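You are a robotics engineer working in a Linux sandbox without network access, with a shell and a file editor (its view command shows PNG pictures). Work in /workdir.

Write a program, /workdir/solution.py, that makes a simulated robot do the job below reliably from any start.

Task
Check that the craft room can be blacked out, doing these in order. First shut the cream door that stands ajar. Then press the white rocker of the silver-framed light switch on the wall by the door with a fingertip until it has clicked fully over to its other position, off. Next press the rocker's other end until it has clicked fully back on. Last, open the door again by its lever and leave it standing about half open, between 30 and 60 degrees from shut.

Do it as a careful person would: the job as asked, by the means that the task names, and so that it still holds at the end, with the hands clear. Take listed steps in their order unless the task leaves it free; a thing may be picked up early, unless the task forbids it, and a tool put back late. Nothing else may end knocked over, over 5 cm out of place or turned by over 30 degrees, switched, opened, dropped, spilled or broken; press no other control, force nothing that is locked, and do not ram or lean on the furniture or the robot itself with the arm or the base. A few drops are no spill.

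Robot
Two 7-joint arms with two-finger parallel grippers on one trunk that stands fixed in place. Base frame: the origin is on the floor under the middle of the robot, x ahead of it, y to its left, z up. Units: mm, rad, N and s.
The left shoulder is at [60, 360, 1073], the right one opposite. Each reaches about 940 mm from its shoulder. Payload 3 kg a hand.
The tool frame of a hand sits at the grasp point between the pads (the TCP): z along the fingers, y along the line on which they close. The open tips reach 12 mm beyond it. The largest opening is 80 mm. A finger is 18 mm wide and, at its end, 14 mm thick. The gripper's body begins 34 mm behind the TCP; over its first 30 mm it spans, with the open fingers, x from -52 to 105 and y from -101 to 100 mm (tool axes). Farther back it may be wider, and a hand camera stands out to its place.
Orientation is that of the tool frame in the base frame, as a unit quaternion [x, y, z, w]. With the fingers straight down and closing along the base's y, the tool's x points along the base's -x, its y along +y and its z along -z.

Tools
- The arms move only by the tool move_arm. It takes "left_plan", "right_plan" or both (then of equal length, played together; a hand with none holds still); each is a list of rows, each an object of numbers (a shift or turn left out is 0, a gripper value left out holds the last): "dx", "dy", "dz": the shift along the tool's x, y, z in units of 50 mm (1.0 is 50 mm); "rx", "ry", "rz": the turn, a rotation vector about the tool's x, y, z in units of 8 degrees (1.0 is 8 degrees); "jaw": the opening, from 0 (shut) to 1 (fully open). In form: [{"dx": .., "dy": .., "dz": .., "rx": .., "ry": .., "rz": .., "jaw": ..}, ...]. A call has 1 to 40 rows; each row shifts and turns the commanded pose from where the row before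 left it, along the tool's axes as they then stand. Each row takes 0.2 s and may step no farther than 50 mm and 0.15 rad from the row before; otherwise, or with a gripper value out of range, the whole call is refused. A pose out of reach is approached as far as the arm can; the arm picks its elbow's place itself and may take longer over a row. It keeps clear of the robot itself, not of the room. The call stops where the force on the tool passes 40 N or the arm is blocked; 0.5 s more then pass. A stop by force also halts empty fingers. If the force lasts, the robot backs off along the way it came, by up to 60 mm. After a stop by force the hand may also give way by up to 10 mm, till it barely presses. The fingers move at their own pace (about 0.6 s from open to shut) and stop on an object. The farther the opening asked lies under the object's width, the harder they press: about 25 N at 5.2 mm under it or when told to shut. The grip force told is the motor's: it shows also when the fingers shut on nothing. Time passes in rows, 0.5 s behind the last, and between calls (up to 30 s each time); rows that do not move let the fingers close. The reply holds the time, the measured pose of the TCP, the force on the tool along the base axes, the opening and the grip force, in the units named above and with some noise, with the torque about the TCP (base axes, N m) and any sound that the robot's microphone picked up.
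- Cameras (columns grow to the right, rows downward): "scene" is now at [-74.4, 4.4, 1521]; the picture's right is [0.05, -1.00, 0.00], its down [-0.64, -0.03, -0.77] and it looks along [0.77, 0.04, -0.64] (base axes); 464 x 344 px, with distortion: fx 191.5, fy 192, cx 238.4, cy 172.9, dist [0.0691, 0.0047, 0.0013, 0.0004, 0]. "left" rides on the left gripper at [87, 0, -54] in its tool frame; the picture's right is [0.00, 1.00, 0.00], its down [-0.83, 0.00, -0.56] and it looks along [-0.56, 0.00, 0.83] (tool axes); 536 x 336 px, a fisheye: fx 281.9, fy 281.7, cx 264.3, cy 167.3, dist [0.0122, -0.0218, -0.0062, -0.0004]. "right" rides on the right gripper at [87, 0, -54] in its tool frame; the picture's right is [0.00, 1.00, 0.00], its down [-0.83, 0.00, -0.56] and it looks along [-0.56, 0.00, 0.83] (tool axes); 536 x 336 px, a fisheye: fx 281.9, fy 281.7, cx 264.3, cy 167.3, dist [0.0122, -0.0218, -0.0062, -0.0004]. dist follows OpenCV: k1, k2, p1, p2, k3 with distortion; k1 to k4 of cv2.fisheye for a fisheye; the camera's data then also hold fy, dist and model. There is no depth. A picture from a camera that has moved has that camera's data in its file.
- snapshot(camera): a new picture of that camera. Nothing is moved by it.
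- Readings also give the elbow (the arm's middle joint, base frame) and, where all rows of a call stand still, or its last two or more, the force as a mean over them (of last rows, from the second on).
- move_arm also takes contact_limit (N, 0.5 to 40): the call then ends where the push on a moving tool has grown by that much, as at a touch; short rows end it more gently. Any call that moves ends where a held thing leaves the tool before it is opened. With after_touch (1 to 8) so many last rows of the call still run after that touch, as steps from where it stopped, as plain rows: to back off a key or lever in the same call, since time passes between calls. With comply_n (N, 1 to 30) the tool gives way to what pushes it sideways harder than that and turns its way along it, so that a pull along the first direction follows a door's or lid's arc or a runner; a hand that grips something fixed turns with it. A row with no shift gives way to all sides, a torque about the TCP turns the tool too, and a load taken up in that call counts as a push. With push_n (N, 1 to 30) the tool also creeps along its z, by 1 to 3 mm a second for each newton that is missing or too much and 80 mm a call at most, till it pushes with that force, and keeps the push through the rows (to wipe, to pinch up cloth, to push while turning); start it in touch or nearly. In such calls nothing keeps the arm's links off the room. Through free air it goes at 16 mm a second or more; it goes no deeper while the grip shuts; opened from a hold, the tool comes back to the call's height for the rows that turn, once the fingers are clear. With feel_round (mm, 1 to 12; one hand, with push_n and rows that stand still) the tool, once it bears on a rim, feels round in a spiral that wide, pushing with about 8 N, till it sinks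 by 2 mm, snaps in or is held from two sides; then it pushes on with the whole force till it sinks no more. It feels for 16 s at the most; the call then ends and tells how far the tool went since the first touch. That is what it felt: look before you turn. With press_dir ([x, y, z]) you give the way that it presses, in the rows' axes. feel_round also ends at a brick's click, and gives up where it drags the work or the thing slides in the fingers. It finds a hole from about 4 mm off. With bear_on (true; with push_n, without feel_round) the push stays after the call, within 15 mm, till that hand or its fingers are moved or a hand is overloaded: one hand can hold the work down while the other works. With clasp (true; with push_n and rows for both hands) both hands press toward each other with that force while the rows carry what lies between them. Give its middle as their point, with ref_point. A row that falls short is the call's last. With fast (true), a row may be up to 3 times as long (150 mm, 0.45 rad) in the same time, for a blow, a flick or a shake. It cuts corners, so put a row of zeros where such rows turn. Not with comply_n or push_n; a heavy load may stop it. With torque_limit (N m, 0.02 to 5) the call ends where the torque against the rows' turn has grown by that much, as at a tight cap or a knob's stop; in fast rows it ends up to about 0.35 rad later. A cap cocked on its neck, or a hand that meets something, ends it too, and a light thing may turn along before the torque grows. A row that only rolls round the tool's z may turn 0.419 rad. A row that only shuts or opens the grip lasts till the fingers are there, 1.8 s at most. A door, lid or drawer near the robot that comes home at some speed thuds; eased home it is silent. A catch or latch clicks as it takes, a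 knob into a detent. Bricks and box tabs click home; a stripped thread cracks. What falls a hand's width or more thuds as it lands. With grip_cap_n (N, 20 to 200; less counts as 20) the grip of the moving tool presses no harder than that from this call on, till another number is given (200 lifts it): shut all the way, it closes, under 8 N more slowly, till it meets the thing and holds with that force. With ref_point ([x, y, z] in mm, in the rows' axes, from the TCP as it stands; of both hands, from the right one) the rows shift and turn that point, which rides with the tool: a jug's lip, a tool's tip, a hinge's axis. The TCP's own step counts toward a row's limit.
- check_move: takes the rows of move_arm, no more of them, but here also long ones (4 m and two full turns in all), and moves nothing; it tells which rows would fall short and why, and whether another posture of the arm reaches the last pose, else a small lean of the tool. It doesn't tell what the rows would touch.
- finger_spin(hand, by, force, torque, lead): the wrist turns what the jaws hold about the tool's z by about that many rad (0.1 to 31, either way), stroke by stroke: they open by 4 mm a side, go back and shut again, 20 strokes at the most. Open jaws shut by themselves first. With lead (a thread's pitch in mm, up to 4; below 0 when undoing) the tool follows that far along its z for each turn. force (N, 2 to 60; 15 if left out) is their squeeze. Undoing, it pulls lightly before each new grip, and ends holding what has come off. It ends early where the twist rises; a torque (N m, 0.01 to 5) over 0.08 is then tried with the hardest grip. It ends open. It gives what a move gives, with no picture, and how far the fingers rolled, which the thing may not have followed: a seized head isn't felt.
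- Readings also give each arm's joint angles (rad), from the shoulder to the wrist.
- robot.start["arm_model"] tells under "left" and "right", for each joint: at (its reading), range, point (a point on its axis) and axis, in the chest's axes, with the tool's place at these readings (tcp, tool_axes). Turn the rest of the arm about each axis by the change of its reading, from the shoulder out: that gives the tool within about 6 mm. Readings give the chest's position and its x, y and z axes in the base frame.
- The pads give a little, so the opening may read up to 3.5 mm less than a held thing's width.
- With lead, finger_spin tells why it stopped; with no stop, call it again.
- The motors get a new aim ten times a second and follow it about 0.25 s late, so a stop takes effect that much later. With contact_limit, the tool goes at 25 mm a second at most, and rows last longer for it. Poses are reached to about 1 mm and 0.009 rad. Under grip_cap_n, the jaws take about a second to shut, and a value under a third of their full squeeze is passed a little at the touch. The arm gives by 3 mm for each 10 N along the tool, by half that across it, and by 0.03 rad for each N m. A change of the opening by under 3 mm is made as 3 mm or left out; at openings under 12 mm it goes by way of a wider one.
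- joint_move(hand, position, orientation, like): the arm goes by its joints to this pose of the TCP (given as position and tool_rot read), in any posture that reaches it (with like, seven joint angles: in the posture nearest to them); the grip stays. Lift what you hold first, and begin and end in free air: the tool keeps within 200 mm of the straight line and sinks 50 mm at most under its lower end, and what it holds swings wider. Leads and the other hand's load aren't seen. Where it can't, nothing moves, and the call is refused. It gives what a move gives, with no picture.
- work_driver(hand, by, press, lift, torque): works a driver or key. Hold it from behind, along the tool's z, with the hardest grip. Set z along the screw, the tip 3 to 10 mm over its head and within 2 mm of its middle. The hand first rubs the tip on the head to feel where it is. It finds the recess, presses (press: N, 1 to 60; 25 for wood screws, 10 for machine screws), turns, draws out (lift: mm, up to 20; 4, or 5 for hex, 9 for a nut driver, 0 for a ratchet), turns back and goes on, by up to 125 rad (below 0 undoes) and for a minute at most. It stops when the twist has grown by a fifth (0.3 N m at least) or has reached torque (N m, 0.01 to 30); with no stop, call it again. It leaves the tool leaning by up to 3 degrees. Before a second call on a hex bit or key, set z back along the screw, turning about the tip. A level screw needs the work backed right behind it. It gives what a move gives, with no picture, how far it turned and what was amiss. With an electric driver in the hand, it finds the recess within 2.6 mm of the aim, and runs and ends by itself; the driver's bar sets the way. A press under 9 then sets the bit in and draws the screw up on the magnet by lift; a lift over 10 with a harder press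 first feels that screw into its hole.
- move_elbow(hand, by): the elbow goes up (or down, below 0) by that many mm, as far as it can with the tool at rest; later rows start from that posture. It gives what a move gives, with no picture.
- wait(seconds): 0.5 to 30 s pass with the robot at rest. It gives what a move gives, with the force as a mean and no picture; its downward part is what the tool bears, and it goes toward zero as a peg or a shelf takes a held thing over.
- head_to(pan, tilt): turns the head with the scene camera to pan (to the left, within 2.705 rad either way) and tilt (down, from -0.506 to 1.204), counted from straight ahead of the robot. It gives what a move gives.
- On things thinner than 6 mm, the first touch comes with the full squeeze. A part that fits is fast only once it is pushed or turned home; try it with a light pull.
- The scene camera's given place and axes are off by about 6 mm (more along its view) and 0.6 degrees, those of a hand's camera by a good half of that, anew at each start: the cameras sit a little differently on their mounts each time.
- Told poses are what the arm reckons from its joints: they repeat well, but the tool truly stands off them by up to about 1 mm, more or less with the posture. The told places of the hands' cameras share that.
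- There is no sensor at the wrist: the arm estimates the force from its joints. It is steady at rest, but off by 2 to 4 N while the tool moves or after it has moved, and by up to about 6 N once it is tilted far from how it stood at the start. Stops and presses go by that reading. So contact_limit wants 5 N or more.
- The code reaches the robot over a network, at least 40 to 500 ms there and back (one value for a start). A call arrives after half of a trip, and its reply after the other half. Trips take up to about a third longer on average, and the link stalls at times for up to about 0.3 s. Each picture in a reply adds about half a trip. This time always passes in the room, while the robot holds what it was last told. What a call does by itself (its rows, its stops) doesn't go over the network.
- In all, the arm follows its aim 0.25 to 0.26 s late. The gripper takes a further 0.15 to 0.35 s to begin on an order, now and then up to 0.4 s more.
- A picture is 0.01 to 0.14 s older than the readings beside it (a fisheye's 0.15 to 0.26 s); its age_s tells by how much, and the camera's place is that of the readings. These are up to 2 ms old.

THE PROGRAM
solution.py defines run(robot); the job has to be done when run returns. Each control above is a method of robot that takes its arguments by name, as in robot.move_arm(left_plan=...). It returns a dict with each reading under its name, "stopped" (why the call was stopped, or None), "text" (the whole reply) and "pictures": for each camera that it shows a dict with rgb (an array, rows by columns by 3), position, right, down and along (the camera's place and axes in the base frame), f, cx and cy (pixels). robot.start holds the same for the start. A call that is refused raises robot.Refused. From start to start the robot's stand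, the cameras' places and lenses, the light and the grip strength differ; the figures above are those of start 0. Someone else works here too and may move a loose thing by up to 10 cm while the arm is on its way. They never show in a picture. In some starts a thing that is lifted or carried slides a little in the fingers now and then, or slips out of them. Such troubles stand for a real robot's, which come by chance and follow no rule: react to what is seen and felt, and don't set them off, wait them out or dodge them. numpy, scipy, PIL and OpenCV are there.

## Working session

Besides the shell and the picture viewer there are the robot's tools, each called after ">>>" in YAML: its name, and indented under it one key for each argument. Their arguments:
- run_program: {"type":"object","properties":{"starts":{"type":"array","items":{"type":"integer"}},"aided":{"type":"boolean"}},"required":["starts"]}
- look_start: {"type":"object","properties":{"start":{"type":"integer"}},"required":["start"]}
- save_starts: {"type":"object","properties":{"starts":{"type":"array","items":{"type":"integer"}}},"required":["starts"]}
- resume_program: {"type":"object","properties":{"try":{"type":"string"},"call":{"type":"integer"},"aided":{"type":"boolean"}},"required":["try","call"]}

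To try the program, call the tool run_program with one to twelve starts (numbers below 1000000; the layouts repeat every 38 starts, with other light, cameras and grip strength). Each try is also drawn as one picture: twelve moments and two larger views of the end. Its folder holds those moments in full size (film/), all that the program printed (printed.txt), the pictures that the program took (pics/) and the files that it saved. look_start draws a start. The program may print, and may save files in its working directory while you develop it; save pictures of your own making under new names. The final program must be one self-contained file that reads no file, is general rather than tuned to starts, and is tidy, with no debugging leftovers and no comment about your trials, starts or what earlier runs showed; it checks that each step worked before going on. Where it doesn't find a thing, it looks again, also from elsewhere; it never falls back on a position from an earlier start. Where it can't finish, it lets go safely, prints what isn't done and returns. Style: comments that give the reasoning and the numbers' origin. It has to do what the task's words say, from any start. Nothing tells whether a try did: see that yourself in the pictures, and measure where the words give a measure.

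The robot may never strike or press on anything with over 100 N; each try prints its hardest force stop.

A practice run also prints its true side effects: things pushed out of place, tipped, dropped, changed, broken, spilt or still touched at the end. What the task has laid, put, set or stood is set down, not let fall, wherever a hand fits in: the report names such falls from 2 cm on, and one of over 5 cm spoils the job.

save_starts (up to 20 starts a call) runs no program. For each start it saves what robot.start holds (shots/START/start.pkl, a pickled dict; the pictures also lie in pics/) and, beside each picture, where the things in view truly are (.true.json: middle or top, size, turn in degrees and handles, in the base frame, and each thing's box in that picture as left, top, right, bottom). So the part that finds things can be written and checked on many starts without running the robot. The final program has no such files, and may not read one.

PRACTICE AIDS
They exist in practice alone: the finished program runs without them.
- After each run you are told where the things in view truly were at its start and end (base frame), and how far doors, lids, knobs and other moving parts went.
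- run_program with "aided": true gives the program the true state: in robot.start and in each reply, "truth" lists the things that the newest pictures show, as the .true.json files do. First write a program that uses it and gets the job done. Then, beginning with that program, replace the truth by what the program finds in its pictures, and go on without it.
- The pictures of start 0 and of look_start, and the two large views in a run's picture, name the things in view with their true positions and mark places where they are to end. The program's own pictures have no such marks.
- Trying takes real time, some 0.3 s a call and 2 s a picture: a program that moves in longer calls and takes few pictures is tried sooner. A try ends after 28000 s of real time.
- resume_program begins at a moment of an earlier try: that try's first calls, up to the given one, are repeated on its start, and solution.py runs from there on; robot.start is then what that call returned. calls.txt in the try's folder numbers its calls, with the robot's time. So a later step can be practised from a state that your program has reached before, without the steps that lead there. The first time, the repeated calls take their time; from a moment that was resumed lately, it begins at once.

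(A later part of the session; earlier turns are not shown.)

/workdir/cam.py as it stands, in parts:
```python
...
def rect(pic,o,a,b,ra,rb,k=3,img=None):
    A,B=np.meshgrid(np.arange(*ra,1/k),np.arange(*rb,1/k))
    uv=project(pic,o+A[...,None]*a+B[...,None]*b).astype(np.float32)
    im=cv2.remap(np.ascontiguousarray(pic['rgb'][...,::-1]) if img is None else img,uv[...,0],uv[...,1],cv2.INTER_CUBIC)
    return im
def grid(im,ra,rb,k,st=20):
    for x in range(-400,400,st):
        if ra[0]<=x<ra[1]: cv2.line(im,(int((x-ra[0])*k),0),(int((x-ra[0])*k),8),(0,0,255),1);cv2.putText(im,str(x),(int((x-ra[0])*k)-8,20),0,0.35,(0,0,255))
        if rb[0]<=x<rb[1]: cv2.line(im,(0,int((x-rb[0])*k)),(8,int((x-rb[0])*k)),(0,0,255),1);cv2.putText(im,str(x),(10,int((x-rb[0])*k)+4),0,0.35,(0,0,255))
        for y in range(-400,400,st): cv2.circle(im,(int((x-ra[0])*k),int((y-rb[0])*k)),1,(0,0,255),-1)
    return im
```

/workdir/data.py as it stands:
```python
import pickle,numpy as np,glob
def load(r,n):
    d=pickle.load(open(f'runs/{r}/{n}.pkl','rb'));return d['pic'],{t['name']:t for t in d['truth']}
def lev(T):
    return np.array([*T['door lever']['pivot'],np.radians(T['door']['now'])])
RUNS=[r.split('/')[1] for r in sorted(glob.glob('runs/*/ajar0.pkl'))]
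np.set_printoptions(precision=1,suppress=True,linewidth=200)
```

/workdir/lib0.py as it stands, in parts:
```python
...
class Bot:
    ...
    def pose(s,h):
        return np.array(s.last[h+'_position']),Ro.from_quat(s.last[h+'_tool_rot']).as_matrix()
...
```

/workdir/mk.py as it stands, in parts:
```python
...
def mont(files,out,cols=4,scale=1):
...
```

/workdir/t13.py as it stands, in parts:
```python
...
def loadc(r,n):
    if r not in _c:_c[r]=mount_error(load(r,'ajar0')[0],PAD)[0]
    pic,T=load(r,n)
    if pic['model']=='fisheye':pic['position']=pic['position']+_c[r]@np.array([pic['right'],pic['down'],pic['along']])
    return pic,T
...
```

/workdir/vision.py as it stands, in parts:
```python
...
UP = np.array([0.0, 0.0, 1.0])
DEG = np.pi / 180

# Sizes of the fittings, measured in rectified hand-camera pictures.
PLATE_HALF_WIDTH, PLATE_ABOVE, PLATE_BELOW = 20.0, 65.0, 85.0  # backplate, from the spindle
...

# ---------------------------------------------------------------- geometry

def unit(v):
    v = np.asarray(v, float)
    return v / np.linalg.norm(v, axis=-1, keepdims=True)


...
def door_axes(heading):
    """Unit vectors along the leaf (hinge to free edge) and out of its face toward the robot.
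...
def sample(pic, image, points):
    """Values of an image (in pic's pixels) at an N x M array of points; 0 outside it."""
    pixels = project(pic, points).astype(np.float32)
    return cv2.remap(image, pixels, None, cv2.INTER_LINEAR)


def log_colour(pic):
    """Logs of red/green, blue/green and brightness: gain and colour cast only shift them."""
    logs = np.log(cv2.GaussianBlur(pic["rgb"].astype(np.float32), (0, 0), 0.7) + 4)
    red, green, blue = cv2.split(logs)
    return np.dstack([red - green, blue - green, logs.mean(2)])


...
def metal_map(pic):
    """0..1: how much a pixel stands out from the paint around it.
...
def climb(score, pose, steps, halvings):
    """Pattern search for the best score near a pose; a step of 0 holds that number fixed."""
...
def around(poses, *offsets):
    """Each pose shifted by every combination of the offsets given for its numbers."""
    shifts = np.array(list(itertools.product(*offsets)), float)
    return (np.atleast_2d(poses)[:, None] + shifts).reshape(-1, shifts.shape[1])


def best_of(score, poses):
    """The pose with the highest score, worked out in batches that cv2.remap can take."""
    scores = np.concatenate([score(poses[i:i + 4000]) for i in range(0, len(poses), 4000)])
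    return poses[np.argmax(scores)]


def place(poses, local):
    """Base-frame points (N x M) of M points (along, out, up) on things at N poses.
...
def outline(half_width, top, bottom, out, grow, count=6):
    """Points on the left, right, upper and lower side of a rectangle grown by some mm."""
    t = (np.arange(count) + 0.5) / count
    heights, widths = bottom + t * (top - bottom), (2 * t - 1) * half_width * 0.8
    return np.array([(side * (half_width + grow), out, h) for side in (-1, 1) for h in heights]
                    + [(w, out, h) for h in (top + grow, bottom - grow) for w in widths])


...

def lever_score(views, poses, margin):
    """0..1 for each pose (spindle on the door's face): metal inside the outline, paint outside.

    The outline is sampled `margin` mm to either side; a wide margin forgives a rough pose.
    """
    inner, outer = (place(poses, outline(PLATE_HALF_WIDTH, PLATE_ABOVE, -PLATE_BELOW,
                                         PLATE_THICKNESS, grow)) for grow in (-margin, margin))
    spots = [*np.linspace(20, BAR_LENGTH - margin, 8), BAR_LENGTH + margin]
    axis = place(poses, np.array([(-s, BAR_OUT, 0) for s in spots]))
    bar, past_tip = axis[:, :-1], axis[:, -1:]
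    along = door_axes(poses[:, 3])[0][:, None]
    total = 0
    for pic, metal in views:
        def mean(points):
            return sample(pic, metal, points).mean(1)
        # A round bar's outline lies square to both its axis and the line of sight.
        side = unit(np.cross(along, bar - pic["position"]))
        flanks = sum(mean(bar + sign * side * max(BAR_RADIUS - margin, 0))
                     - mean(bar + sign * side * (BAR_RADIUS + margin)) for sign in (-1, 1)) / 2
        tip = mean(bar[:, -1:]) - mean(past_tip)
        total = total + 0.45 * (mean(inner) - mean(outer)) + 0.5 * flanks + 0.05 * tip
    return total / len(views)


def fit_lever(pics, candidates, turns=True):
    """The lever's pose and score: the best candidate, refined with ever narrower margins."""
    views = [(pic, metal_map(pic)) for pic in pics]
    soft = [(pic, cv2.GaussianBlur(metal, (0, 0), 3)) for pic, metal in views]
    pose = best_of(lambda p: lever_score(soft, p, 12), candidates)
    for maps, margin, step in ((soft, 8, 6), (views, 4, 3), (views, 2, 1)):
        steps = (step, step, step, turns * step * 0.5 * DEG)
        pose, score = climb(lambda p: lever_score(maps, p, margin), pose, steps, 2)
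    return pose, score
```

```bash
cd /workdir && python3 - <<'E'
s=open('vision.py').read()
a=s.index('# Sizes of the fittings');b=s.index('# ---------------------------------------------------------------- geometry')
s=s[:a]+'''# Sizes of the fittings, measured in rectified hand-camera pictures. Points on the door are
# (along, out, up) from the place where the lever's spindle meets the door's face.
PLATE_HALF_WIDTH, PLATE_TOP, PLATE_BOTTOM, PLATE_THICKNESS = 20.0, 59.0, -88.0, 3.0
# Only the side of the arched bar that mirrors the room stands out: a band along these points.
BAND = np.array([(-15, 60, 2), (-30, 60, 3), (-45, 60, 4), (-60, 60, 4),
                 (-75, 59, 3), (-88, 58, 1), (-100, 57, -1), (-112, 56, -2)], float)
BAND_HALF_WIDTH = 4.5
EDGE_BEYOND_SPINDLE = 62.0  # the door's free edge
FRAME_HALF, FRAME_DEPTH = 43.0, 8.0  # the switch's square frame; its rim lies behind the rocker
ROCKER_HALF_WIDTH, ROCKER_HALF_HEIGHT = 22.0, 28.0

# The hand camera's place in tool axes, from the robot's description.
CAMERA_IN_TOOL = np.array([87.0, 0.0, -54.0])
# Corners of one fully open, black finger pad as that camera sees it when it sits as described:
# (right, down) in the plane through the TCP, 94 mm ahead. The other pad is its mirror image.
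PAD_OUTLINE = np.array([(38.4, 28.3), (48.7, 28.3), (55.3, 40.9),
                        (49.2, 51.9), (40.7, 51.9), (36.0, 37.7)])
PAD_DEPTH = 94.0


'''+s[b:]
a=s.index('def lever_score');b=s.index('def fit_lever')
s=s[:a]+'''def lever_score(views, poses, margin):
    """0..1 for each pose of the spindle: metal inside the lever's outline, paint outside it.

    The outline is sampled `margin` mm to either side; a wide margin forgives a rough pose.
    """
    inner, outer = (place(poses, outline(PLATE_HALF_WIDTH, PLATE_TOP, PLATE_BOTTOM,
                                         PLATE_THICKNESS, grow)) for grow in (-margin, margin))
    band = place(poses, BAND)
    along = door_axes(poses[:, 3])[0][:, None]
    total = 0
    for pic, metal in views:
        def mean(points):
            return sample(pic, metal, points).mean(1)
        # On a round bar the band's width lies square to both the bar and the line of sight.
        side = unit(np.cross(along, band - pic["position"]))
        flanks = sum(mean(band + sign * side * max(BAND_HALF_WIDTH - margin, 0))
                     - mean(band + sign * side * (BAND_HALF_WIDTH + margin)) for sign in (-1, 1))
        total = total + (mean(inner) - mean(outer)) / 2 + flanks / 4
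    return total / len(views)


'''+s[b:]
open('vision.py','w').write(s)
E
cat > t6.py <<'E'
from vision import *;from data import *;import time;from t13 import loadc
for sub in [(0,1,2),(0,1),(1,2),(0,2),(1,),(0,)]:
  print(sub)
  for r in RUNS:
    o=''
    for nm in ('ajar','shut'):
        L=[loadc(r,f'{nm}{i}') for i in sub];t=lev(L[0][1]);t0=time.time()
        g=t+[10,-12,8,0.05]
        p,s=fit_lever([l[0] for l in L],around(g,*[np.arange(-24,25,8)]*3,np.array([-6,0,6])*DEG))
        e=p-t;d,n=door_axes(t[3])
        o+=f"  {nm} {np.array([e[:3]@d,e[:3]@n,e[2]])} {e[3]/DEG:.1f} {s:.2f} {time.time()-t0:.1f}s"
    print(r,o)
E
python3 t6.py
```

```text
(0, 1, 2)
008_start3   ajar [-0.6  2.7 -0.2] 1.2 0.77 0.1s  shut [0.5 3.  0.5] 1.4 0.74 0.1s
008_start7   ajar [0.9 1.6 1.2] -0.1 0.70 0.1s  shut [1.2 1.2 0.8] -0.0 0.66 0.1s
009_start22   ajar [ 0.2  0.7 -0.2] 0.1 0.73 0.1s  shut [1.2 0.  0. ] -0.6 0.69 0.1s
009_start4   ajar [ 1.7  2.4 -0.8] 1.1 0.74 0.1s  shut [ 0.8  0.5 -0.8] -0.0 0.73 0.1s
009_start6   ajar [-0.6  0.7  1.5] 0.5 0.77 0.1s  shut [0.2 1.2 1.2] 1.2 0.77 0.1s
(0, 1)
008_start3   ajar [-1.   2.1 -0.5] 1.0 0.77 0.1s  shut [0.5 3.  0.5] 1.1 0.79 0.1s
008_start7   ajar [-0.8 -1.9 -0.2] -0.5 0.73 0.1s  shut [ 0.5 -0.5 -0.5] -0.0 0.71 0.1s
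009_start22   ajar [ 1.1  1.3 -0.5] 1.0 0.74 0.1s  shut [ 1. -1. -1.] -0.3 0.74 0.1s
009_start4   ajar [ 0.6  1.4 -1.2] 0.9 0.75 0.1s  shut [ 0.5  0.  -1. ] -0.1 0.77 0.1s
009_start6   ajar [-0.8  0.7  2. ] 0.1 0.79 0.1s  shut [0.8 1.8 1.2] 1.4 0.82 0.1s
(1, 2)
008_start3   ajar [-0.4  2.2 -0.5] -0.4 0.83 0.1s  shut [0.2 0.2 1.2] -2.0 0.72 0.1s
008_start7   ajar [1.9 3.1 0.8] -0.9 0.81 0.1s  shut [1.5 1.5 0.5] -0.9 0.68 0.1s
009_start22   ajar [ 0.3  1.2 -1. ] -1.1 0.81 0.1s  shut [ 1.  -1.2 -0.5] -2.8 0.72 0.1s
009_start4   ajar [ 1.8  1.8 -1. ] -1.0 0.81 0.1s  shut [ 0.5  0.2 -0.8] -1.0 0.74 0.1s
009_start6   ajar [-0.7  0.4  1.2] -1.1 0.81 0.1s  shut [-0.5 -0.5  1.2] -0.6 0.74 0.1s
(0, 2)
008_start3   ajar [-0.8  1.   0. ] -0.1 0.74 0.1s  shut [-1.   3.8  0.5] 1.6 0.77 0.1s
008_start7   ajar [0.8 1.1 2.5] -0.4 0.76 0.1s  shut [0.2 2.8 1.2] 1.5 0.64 0.1s
009_start22   ajar [-0.3 -1.   0.2] -0.9 0.73 0.1s  shut [1.2 0.2 0. ] -0.4 0.67 0.1s
009_start4   ajar [ 1.9  1.3 -0.2] 0.4 0.73 0.1s  shut [ 0.5  1.5 -0.8] 0.9 0.71 0.1s
009_start6   ajar [-0.7  0.4  1.2] 0.5 0.72 0.1s  shut [-0.5  1.2  1.2] 1.1 0.76 0.1s
(1,)
008_start3   ajar [ 0.7  3.4 -0.2] -3.0 0.88 0.0s  shut [-0.8 -1.   0.5] -1.4 0.79 0.0s
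008_start7   ajar [1.1 1.3 0. ] -0.6 0.89 0.0s  shut [4.5 5.2 0.2] 0.6 0.78 0.0s
009_start22   ajar [ 1.5  2.7 -0.5] -1.1 0.89 0.0s  shut [ 1.  -1.8 -0.8] -3.1 0.82 0.1s
009_start4   ajar [ 0.1  1.5 -1.2] -1.3 0.88 0.1s  shut [ 0.  -0.8 -1. ] -1.1 0.80 0.1s
009_start6   ajar [0.3 2.2 2.2] -1.4 0.90 0.0s  shut [0.  0.2 1.5] -1.4 0.82 0.0s
(0,)
008_start3   ajar [-3.3  3.   1.8] -0.3 0.69 0.0s  shut [0.2 3.5 0.5] 1.2 0.86 0.0s
008_start7   ajar [-1.4  4.3  4.5] -0.1 0.70 0.0s  shut [1.2 0.2 0. ] 0.2 0.67 0.0s
009_start22   ajar [-4.2  0.6  0.8] -0.3 0.66 0.0s  shut [1.5 2.2 0.8] 1.1 0.70 0.0s
009_start4   ajar [2.1 3.1 1.2] 0.2 0.69 0.0s  shut [0.8 4.2 1.2] 1.7 0.77 0.1s
009_start6   ajar [-0.1  2.4  3.5] 0.4 0.72 0.0s  shut [0.8 2.8 2.2] 1.6 0.87 0.0s
```

```bash
cd /workdir && cat > t14.py <<'E'
from vision import *;from data import *;from mk import mont
import pickle,json
ims=[]
def cream_map(pic):
    colour=cv2.GaussianBlur(log_colour(pic),(0,0),1)
    lit=colour[colour[...,2]>np.percentile(colour[...,2],30)]
    yellow=(colour[...,0]/2-colour[...,1])
    white=np.percentile(lit[:,0]/2-lit[:,1],25)
    return yellow-white,colour
for s in range(38):
    st=pickle.load(open(f'shots/{s}/start.pkl','rb'));pic=st['pictures']['scene']
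    y,c=cream_map(pic)
    if s%3==0:ims.append(np.clip(y*800+50,0,255).astype(np.uint8))
for r in RUNS:
    pic,T=load(r,'sc_ajar');y,c=cream_map(pic);ims.append(np.clip(y*800+50,0,255).astype(np.uint8))
    t=lev(T);d,n=door_axes(t[3])
    P=t[:3]-np.arange(600,860,20)[None,:,None]*d+np.arange(-400,400,50)[:,None,None]*UP
    print(r,np.median(sample(pic,y,P),0)*100)
mont(ims,'pics/a.png',5,.8)
E
python3 t14.py
```

```text
Traceback (most recent call last):
  File "/workdir/t14.py", line 16, in <module>
    t=lev(T);d,n=door_axes(t[3])
  File "/workdir/data.py", line 5, in lev
    return np.array([*T['door lever']['pivot'],np.radians(T['door']['now'])])
                      ~^^^^^^^^^^^^^^
KeyError: 'door lever'
```

View /workdir/pics/a.png

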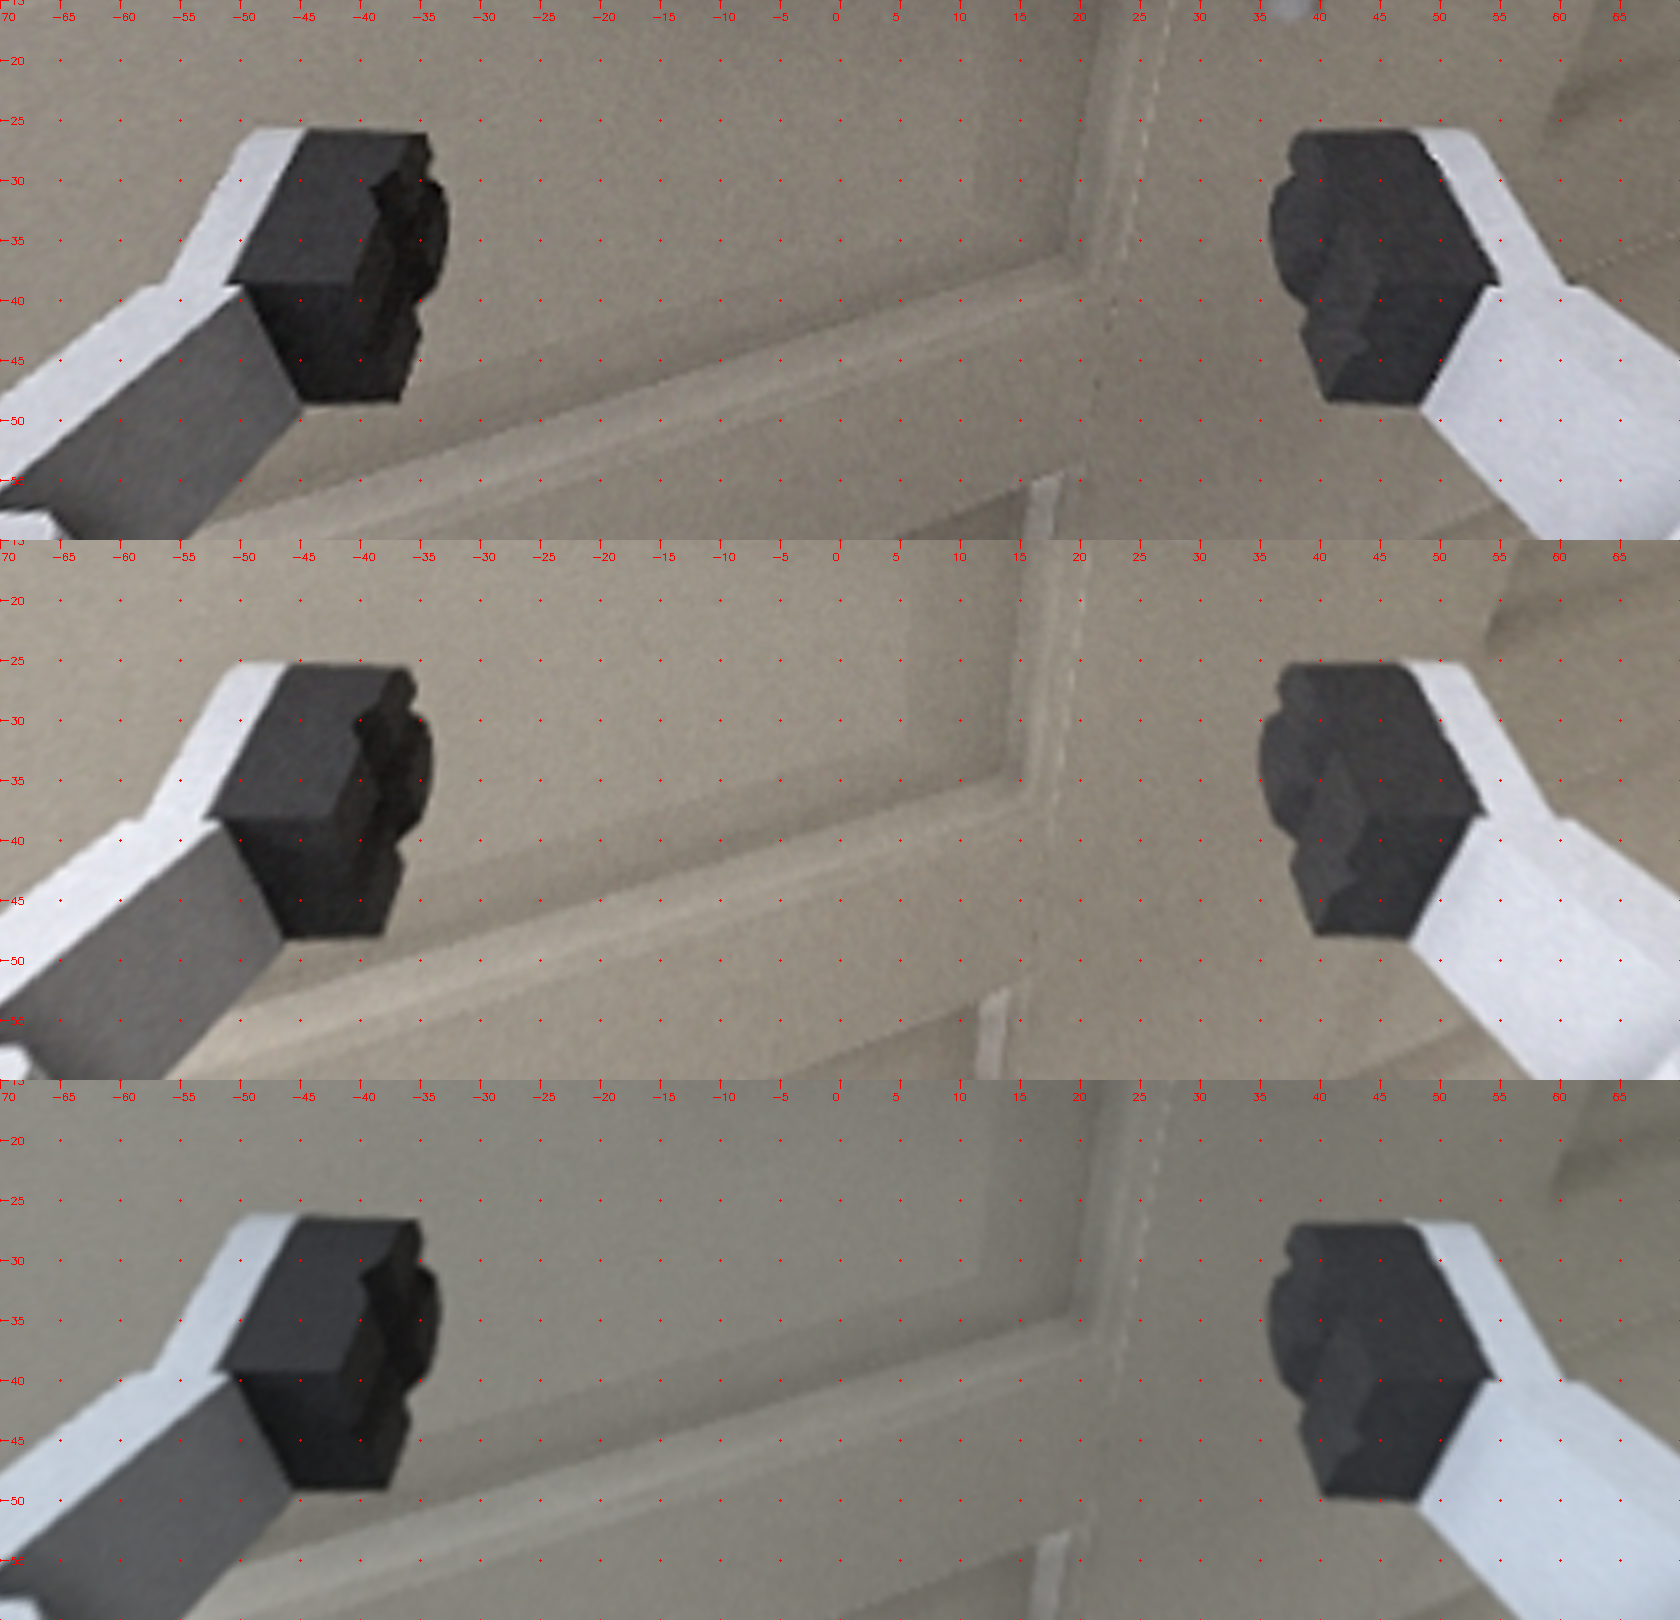

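```bash
cd /workdir && python3 - <<'E'
s=open('data.py').read()
s=s.replace("""    return np.array([*T['door lever']['pivot'],np.radians(T['door']['now'])])""","""    a=np.radians(T['door']['now']);d=np.array([-np.sin(a),-np.cos(a),0]);n=np.array([-np.cos(a),np.sin(a),0])
    return np.array([*(np.array(T['door']['pivot'])+[0,0,20]+720*d-4.7*n),a])""")
open('data.py','w').write(s)
E
python3 t14.py
```

```text
008_start3 [11.3 11.7 11.8 12.  11.8 10.9  6.9  2.1  0.9  0.9  1.1  1.1  1.2]
008_start7 [12.4 12.5 13.  12.7 12.6 11.7  7.6  2.8  1.5  1.5  1.8  1.7  1.7]
009_start22 [12.3 12.4 12.5 12.7 12.4 10.7  6.3  2.8  1.7  1.7  1.8  1.9  1.8]
009_start4 [12.4 11.8 12.3 12.5 12.5 12.2 10.5  5.4  2.   1.4  1.6  1.7  1.6]
009_start6 [11.7 11.7 11.8 11.9 11.9 11.5  8.2  2.3  0.8  0.8  0.9  1.2  1.1]
```

View /workdir/pics/a.png

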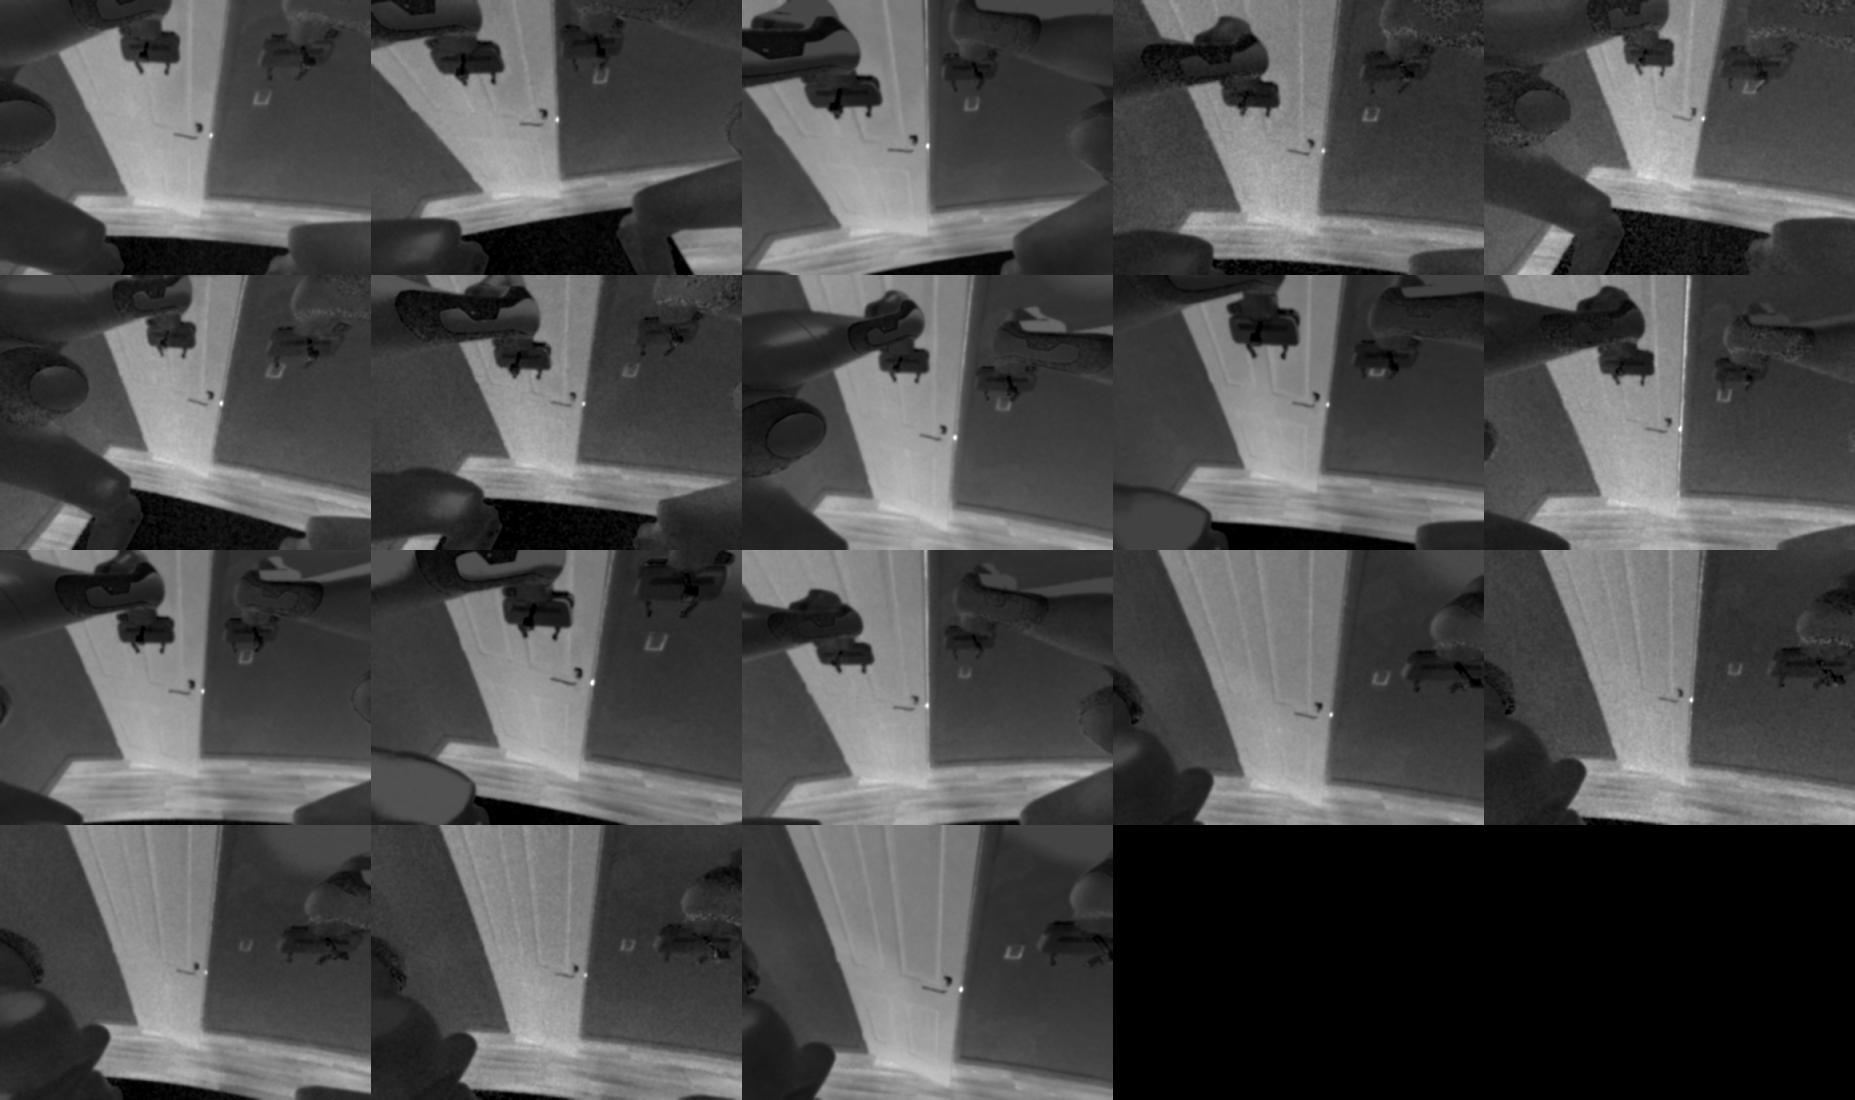

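```bash
cd /workdir && cat > t15.py <<'E'
from vision import *;from data import *;from t13 import loadc
import pickle,json,time
def cream_map(pic):
    colour = cv2.GaussianBlur(log_colour(pic), (0, 0), 1)
    yellow = colour[..., 0] / 2 - colour[..., 1]
    lit = colour[..., 2] > np.percentile(colour[..., 2], 30)
    return np.clip((yellow - np.percentile(yellow[lit], 25) - 0.035) / 0.06, 0, 1)
LEAF=np.array([(a,0,u) for a in (0,-100,-200) for u in (-150,-110,90,150)],float)
def spot_lever(pic,cands):
    views=[(pic,metal_map(pic))];cream=cream_map(pic)
    def score(p,m): return lever_score(views,p,m)*sample(pic,cream,place(p,LEAF)).mean(1)
    p=best_of(lambda p:score(p,12),cands)
    return climb(lambda p:score(p,8),p,(6,6,6,0),2)
def radius(pic,lever):
    reach=np.arange(300,1200,4.)
    pts=place(lever[None],np.array([(-r,0,u) for u in range(-400,401,50) for r in reach]))[0].reshape(-1,len(reach),3)
    cream=np.median(sample(pic,cream_map(pic),pts),0)
    return reach[np.argmax(np.cumsum(cream-.5))]
if __name__=='__main__':
  C=around(np.array([0,0,1000,0.]),np.arange(250,1001,12),np.arange(-500,601,10),[0],np.array([0,20,40])*DEG)
  L=[]
  for s in range(38):
    st=pickle.load(open(f'shots/{s}/start.pkl','rb'));T={t['name']:t for t in json.load(open(f'shots/{s}/pics/000_scene.true.json'))['things']}
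    L.append((s,st['pictures']['scene'],T))
  L+=[(r,*load(r,'sc_ajar')) for r in RUNS]
  for s,pic,T in L:
    t0=time.time();p,sc=spot_lever(pic,C);t=lev(T);ray=unit(t[:3]-pic['position']);e=p[:3]-t[:3]
    print(s,e,'%.0f'%(p[3]/DEG),'lat %.0f'%np.linalg.norm(e-ray*(e@ray)),'%.2f %.1fs'%(sc,time.time()-t0),radius(pic,t))
E
python3 t15.py
cat > t16.py <<'E'
from vision import *;from data import *;from t13 import loadc;from cam import rect,grid;from mk import mont
ims=[]
for r in ['009_start6','008_start3','009_start22']:
  for nm in ('swfar','sw0','sw1'):
    pic,T=loadc(r,nm);t=np.array(T['light switch rocker']['pivot'])
    ra=rb=(-70,70)
    ims.append(grid(rect(pic,t,np.array([0,-1,0]),-UP,ra,rb,4),ra,rb,4,10))
mont(ims,'pics/a.png',3,1)
E
python3 t16.py
```

```text
0 [ 6.3 -2.3  5.5] 20 lat 9 0.55 0.2s 712.0
1 [ 5.8 -2.3 -9.5] 20 lat 5 0.58 0.2s 744.0
2 [ 31.3  -2.8 -14. ] 20 lat 8 0.57 0.2s 704.0
3 [-20.7  -2.3  -6.5] 20 lat 18 0.52 0.2s 732.0
4 [ 24.8   1.7 -18.5] 20 lat 2 0.38 0.2s 736.0
5 [ 11.8  -5.3 -20. ] 20 lat 12 0.52 0.2s 712.0
6 [ 0.3 -1.3 -6.5] 20 lat 5 0.54 0.2s 724.0
7 [ 21.8   6.2 -15.5] 20 lat 5 0.50 0.2s 720.0
8 [-6.2  0.7 -8. ] 20 lat 10 0.46 0.2s 728.0
9 [-5.7  4.7  2.5] 20 lat 5 0.50 0.2s 736.0
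10 [-1.7 10.7 -5. ] 20 lat 12 0.55 0.2s 740.0
11 [-16.7 -15.8  -5. ] 20 lat 21 0.55 0.2s 704.0
12 [29.3  0.2 -8. ] 20 lat 10 0.43 0.2s 716.0
13 [ 11.8   8.7 -17. ] 20 lat 10 0.55 0.2s 728.0
14 [ 14.8  -9.3 -23. ] 20 lat 14 0.61 0.2s 712.0
15 [-7.7 -8.3 -3.5] 20 lat 11 0.51 0.2s 720.0
16 [ 35.3   6.2 -11. ] 20 lat 13 0.40 0.2s 724.0
17 [-9.2  7.2 -9.5] 20 lat 15 0.60 0.2s 756.0
18 [10.3 -4.3 -0.5] 20 lat 7 0.44 0.2s 720.0
19 [ 8.8 -2.8 -8. ] 20 lat 4 0.57 0.2s 712.0
20 [-6.7  0.7 -9.5] 20 lat 12 0.43 0.2s 724.0
21 [ -7.7  -4.3 -12.5] 20 lat 15 0.52 0.2s 744.0
22 [24.8 -2.3 -2. ] 20 lat 12 0.50 0.2s 708.0
23 [ 1.3 -5.3 -8. ] 20 lat 8 0.47 0.2s 712.0
24 [ 21.8   0.2 -15.5] 20 lat 1 0.47 0.2s 720.0
25 [ 11.8  -7.8 -20. ] 20 lat 13 0.54 0.2s 696.0
26 [-6.2  2.2 11.5] 20 lat 6 0.48 0.2s 736.0
27 [ 8.8 11.7  7. ] 20 lat 16 0.51 0.2s 736.0
28 [-17.2  -6.8   1. ] 20 lat 11 0.47 0.2s 736.0
29 [ 32.8  -1.3 -23. ] 20 lat 3 0.53 0.2s 720.0
30 [-26.2   0.7  -3.5] 20 lat 18 0.50 0.2s 748.0
31 [-0.2  1.7 -6.5] 20 lat 6 0.59 0.2s 728.0
32 [16.3  2.2 -8. ] 20 lat 3 0.56 0.2s 700.0
33 [11.8  5.7 -0.5] 20 lat 8 0.61 0.2s 724.0
34 [-15.2  -5.3   8.5] 20 lat 5 0.57 0.2s 728.0
35 [-3.2  0.2 -6.5] 20 lat 7 0.58 0.2s 728.0
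36 [-12.2   0.7  -2. ] 20 lat 9 0.48 0.2s 744.0
37 [  5.8  -5.3 -14. ] 20 lat 10 0.57 0.2s 720.0
008_start3 [-17.7  -3.8  -3.5] 20 lat 14 0.47 0.2s 720.0
008_start7 [ 23.3   7.7 -15.5] 20 lat 7 0.45 0.2s 724.0
009_start22 [26.3  3.2 -5. ] 20 lat 11 0.41 0.2s 716.0
009_start4 [ 3.8  3.2 -3.5] 20 lat 3 0.44 0.2s 732.0
009_start6 [-1.2  3.7 -6.5] 20 lat 7 0.54 0.2s 724.0
```

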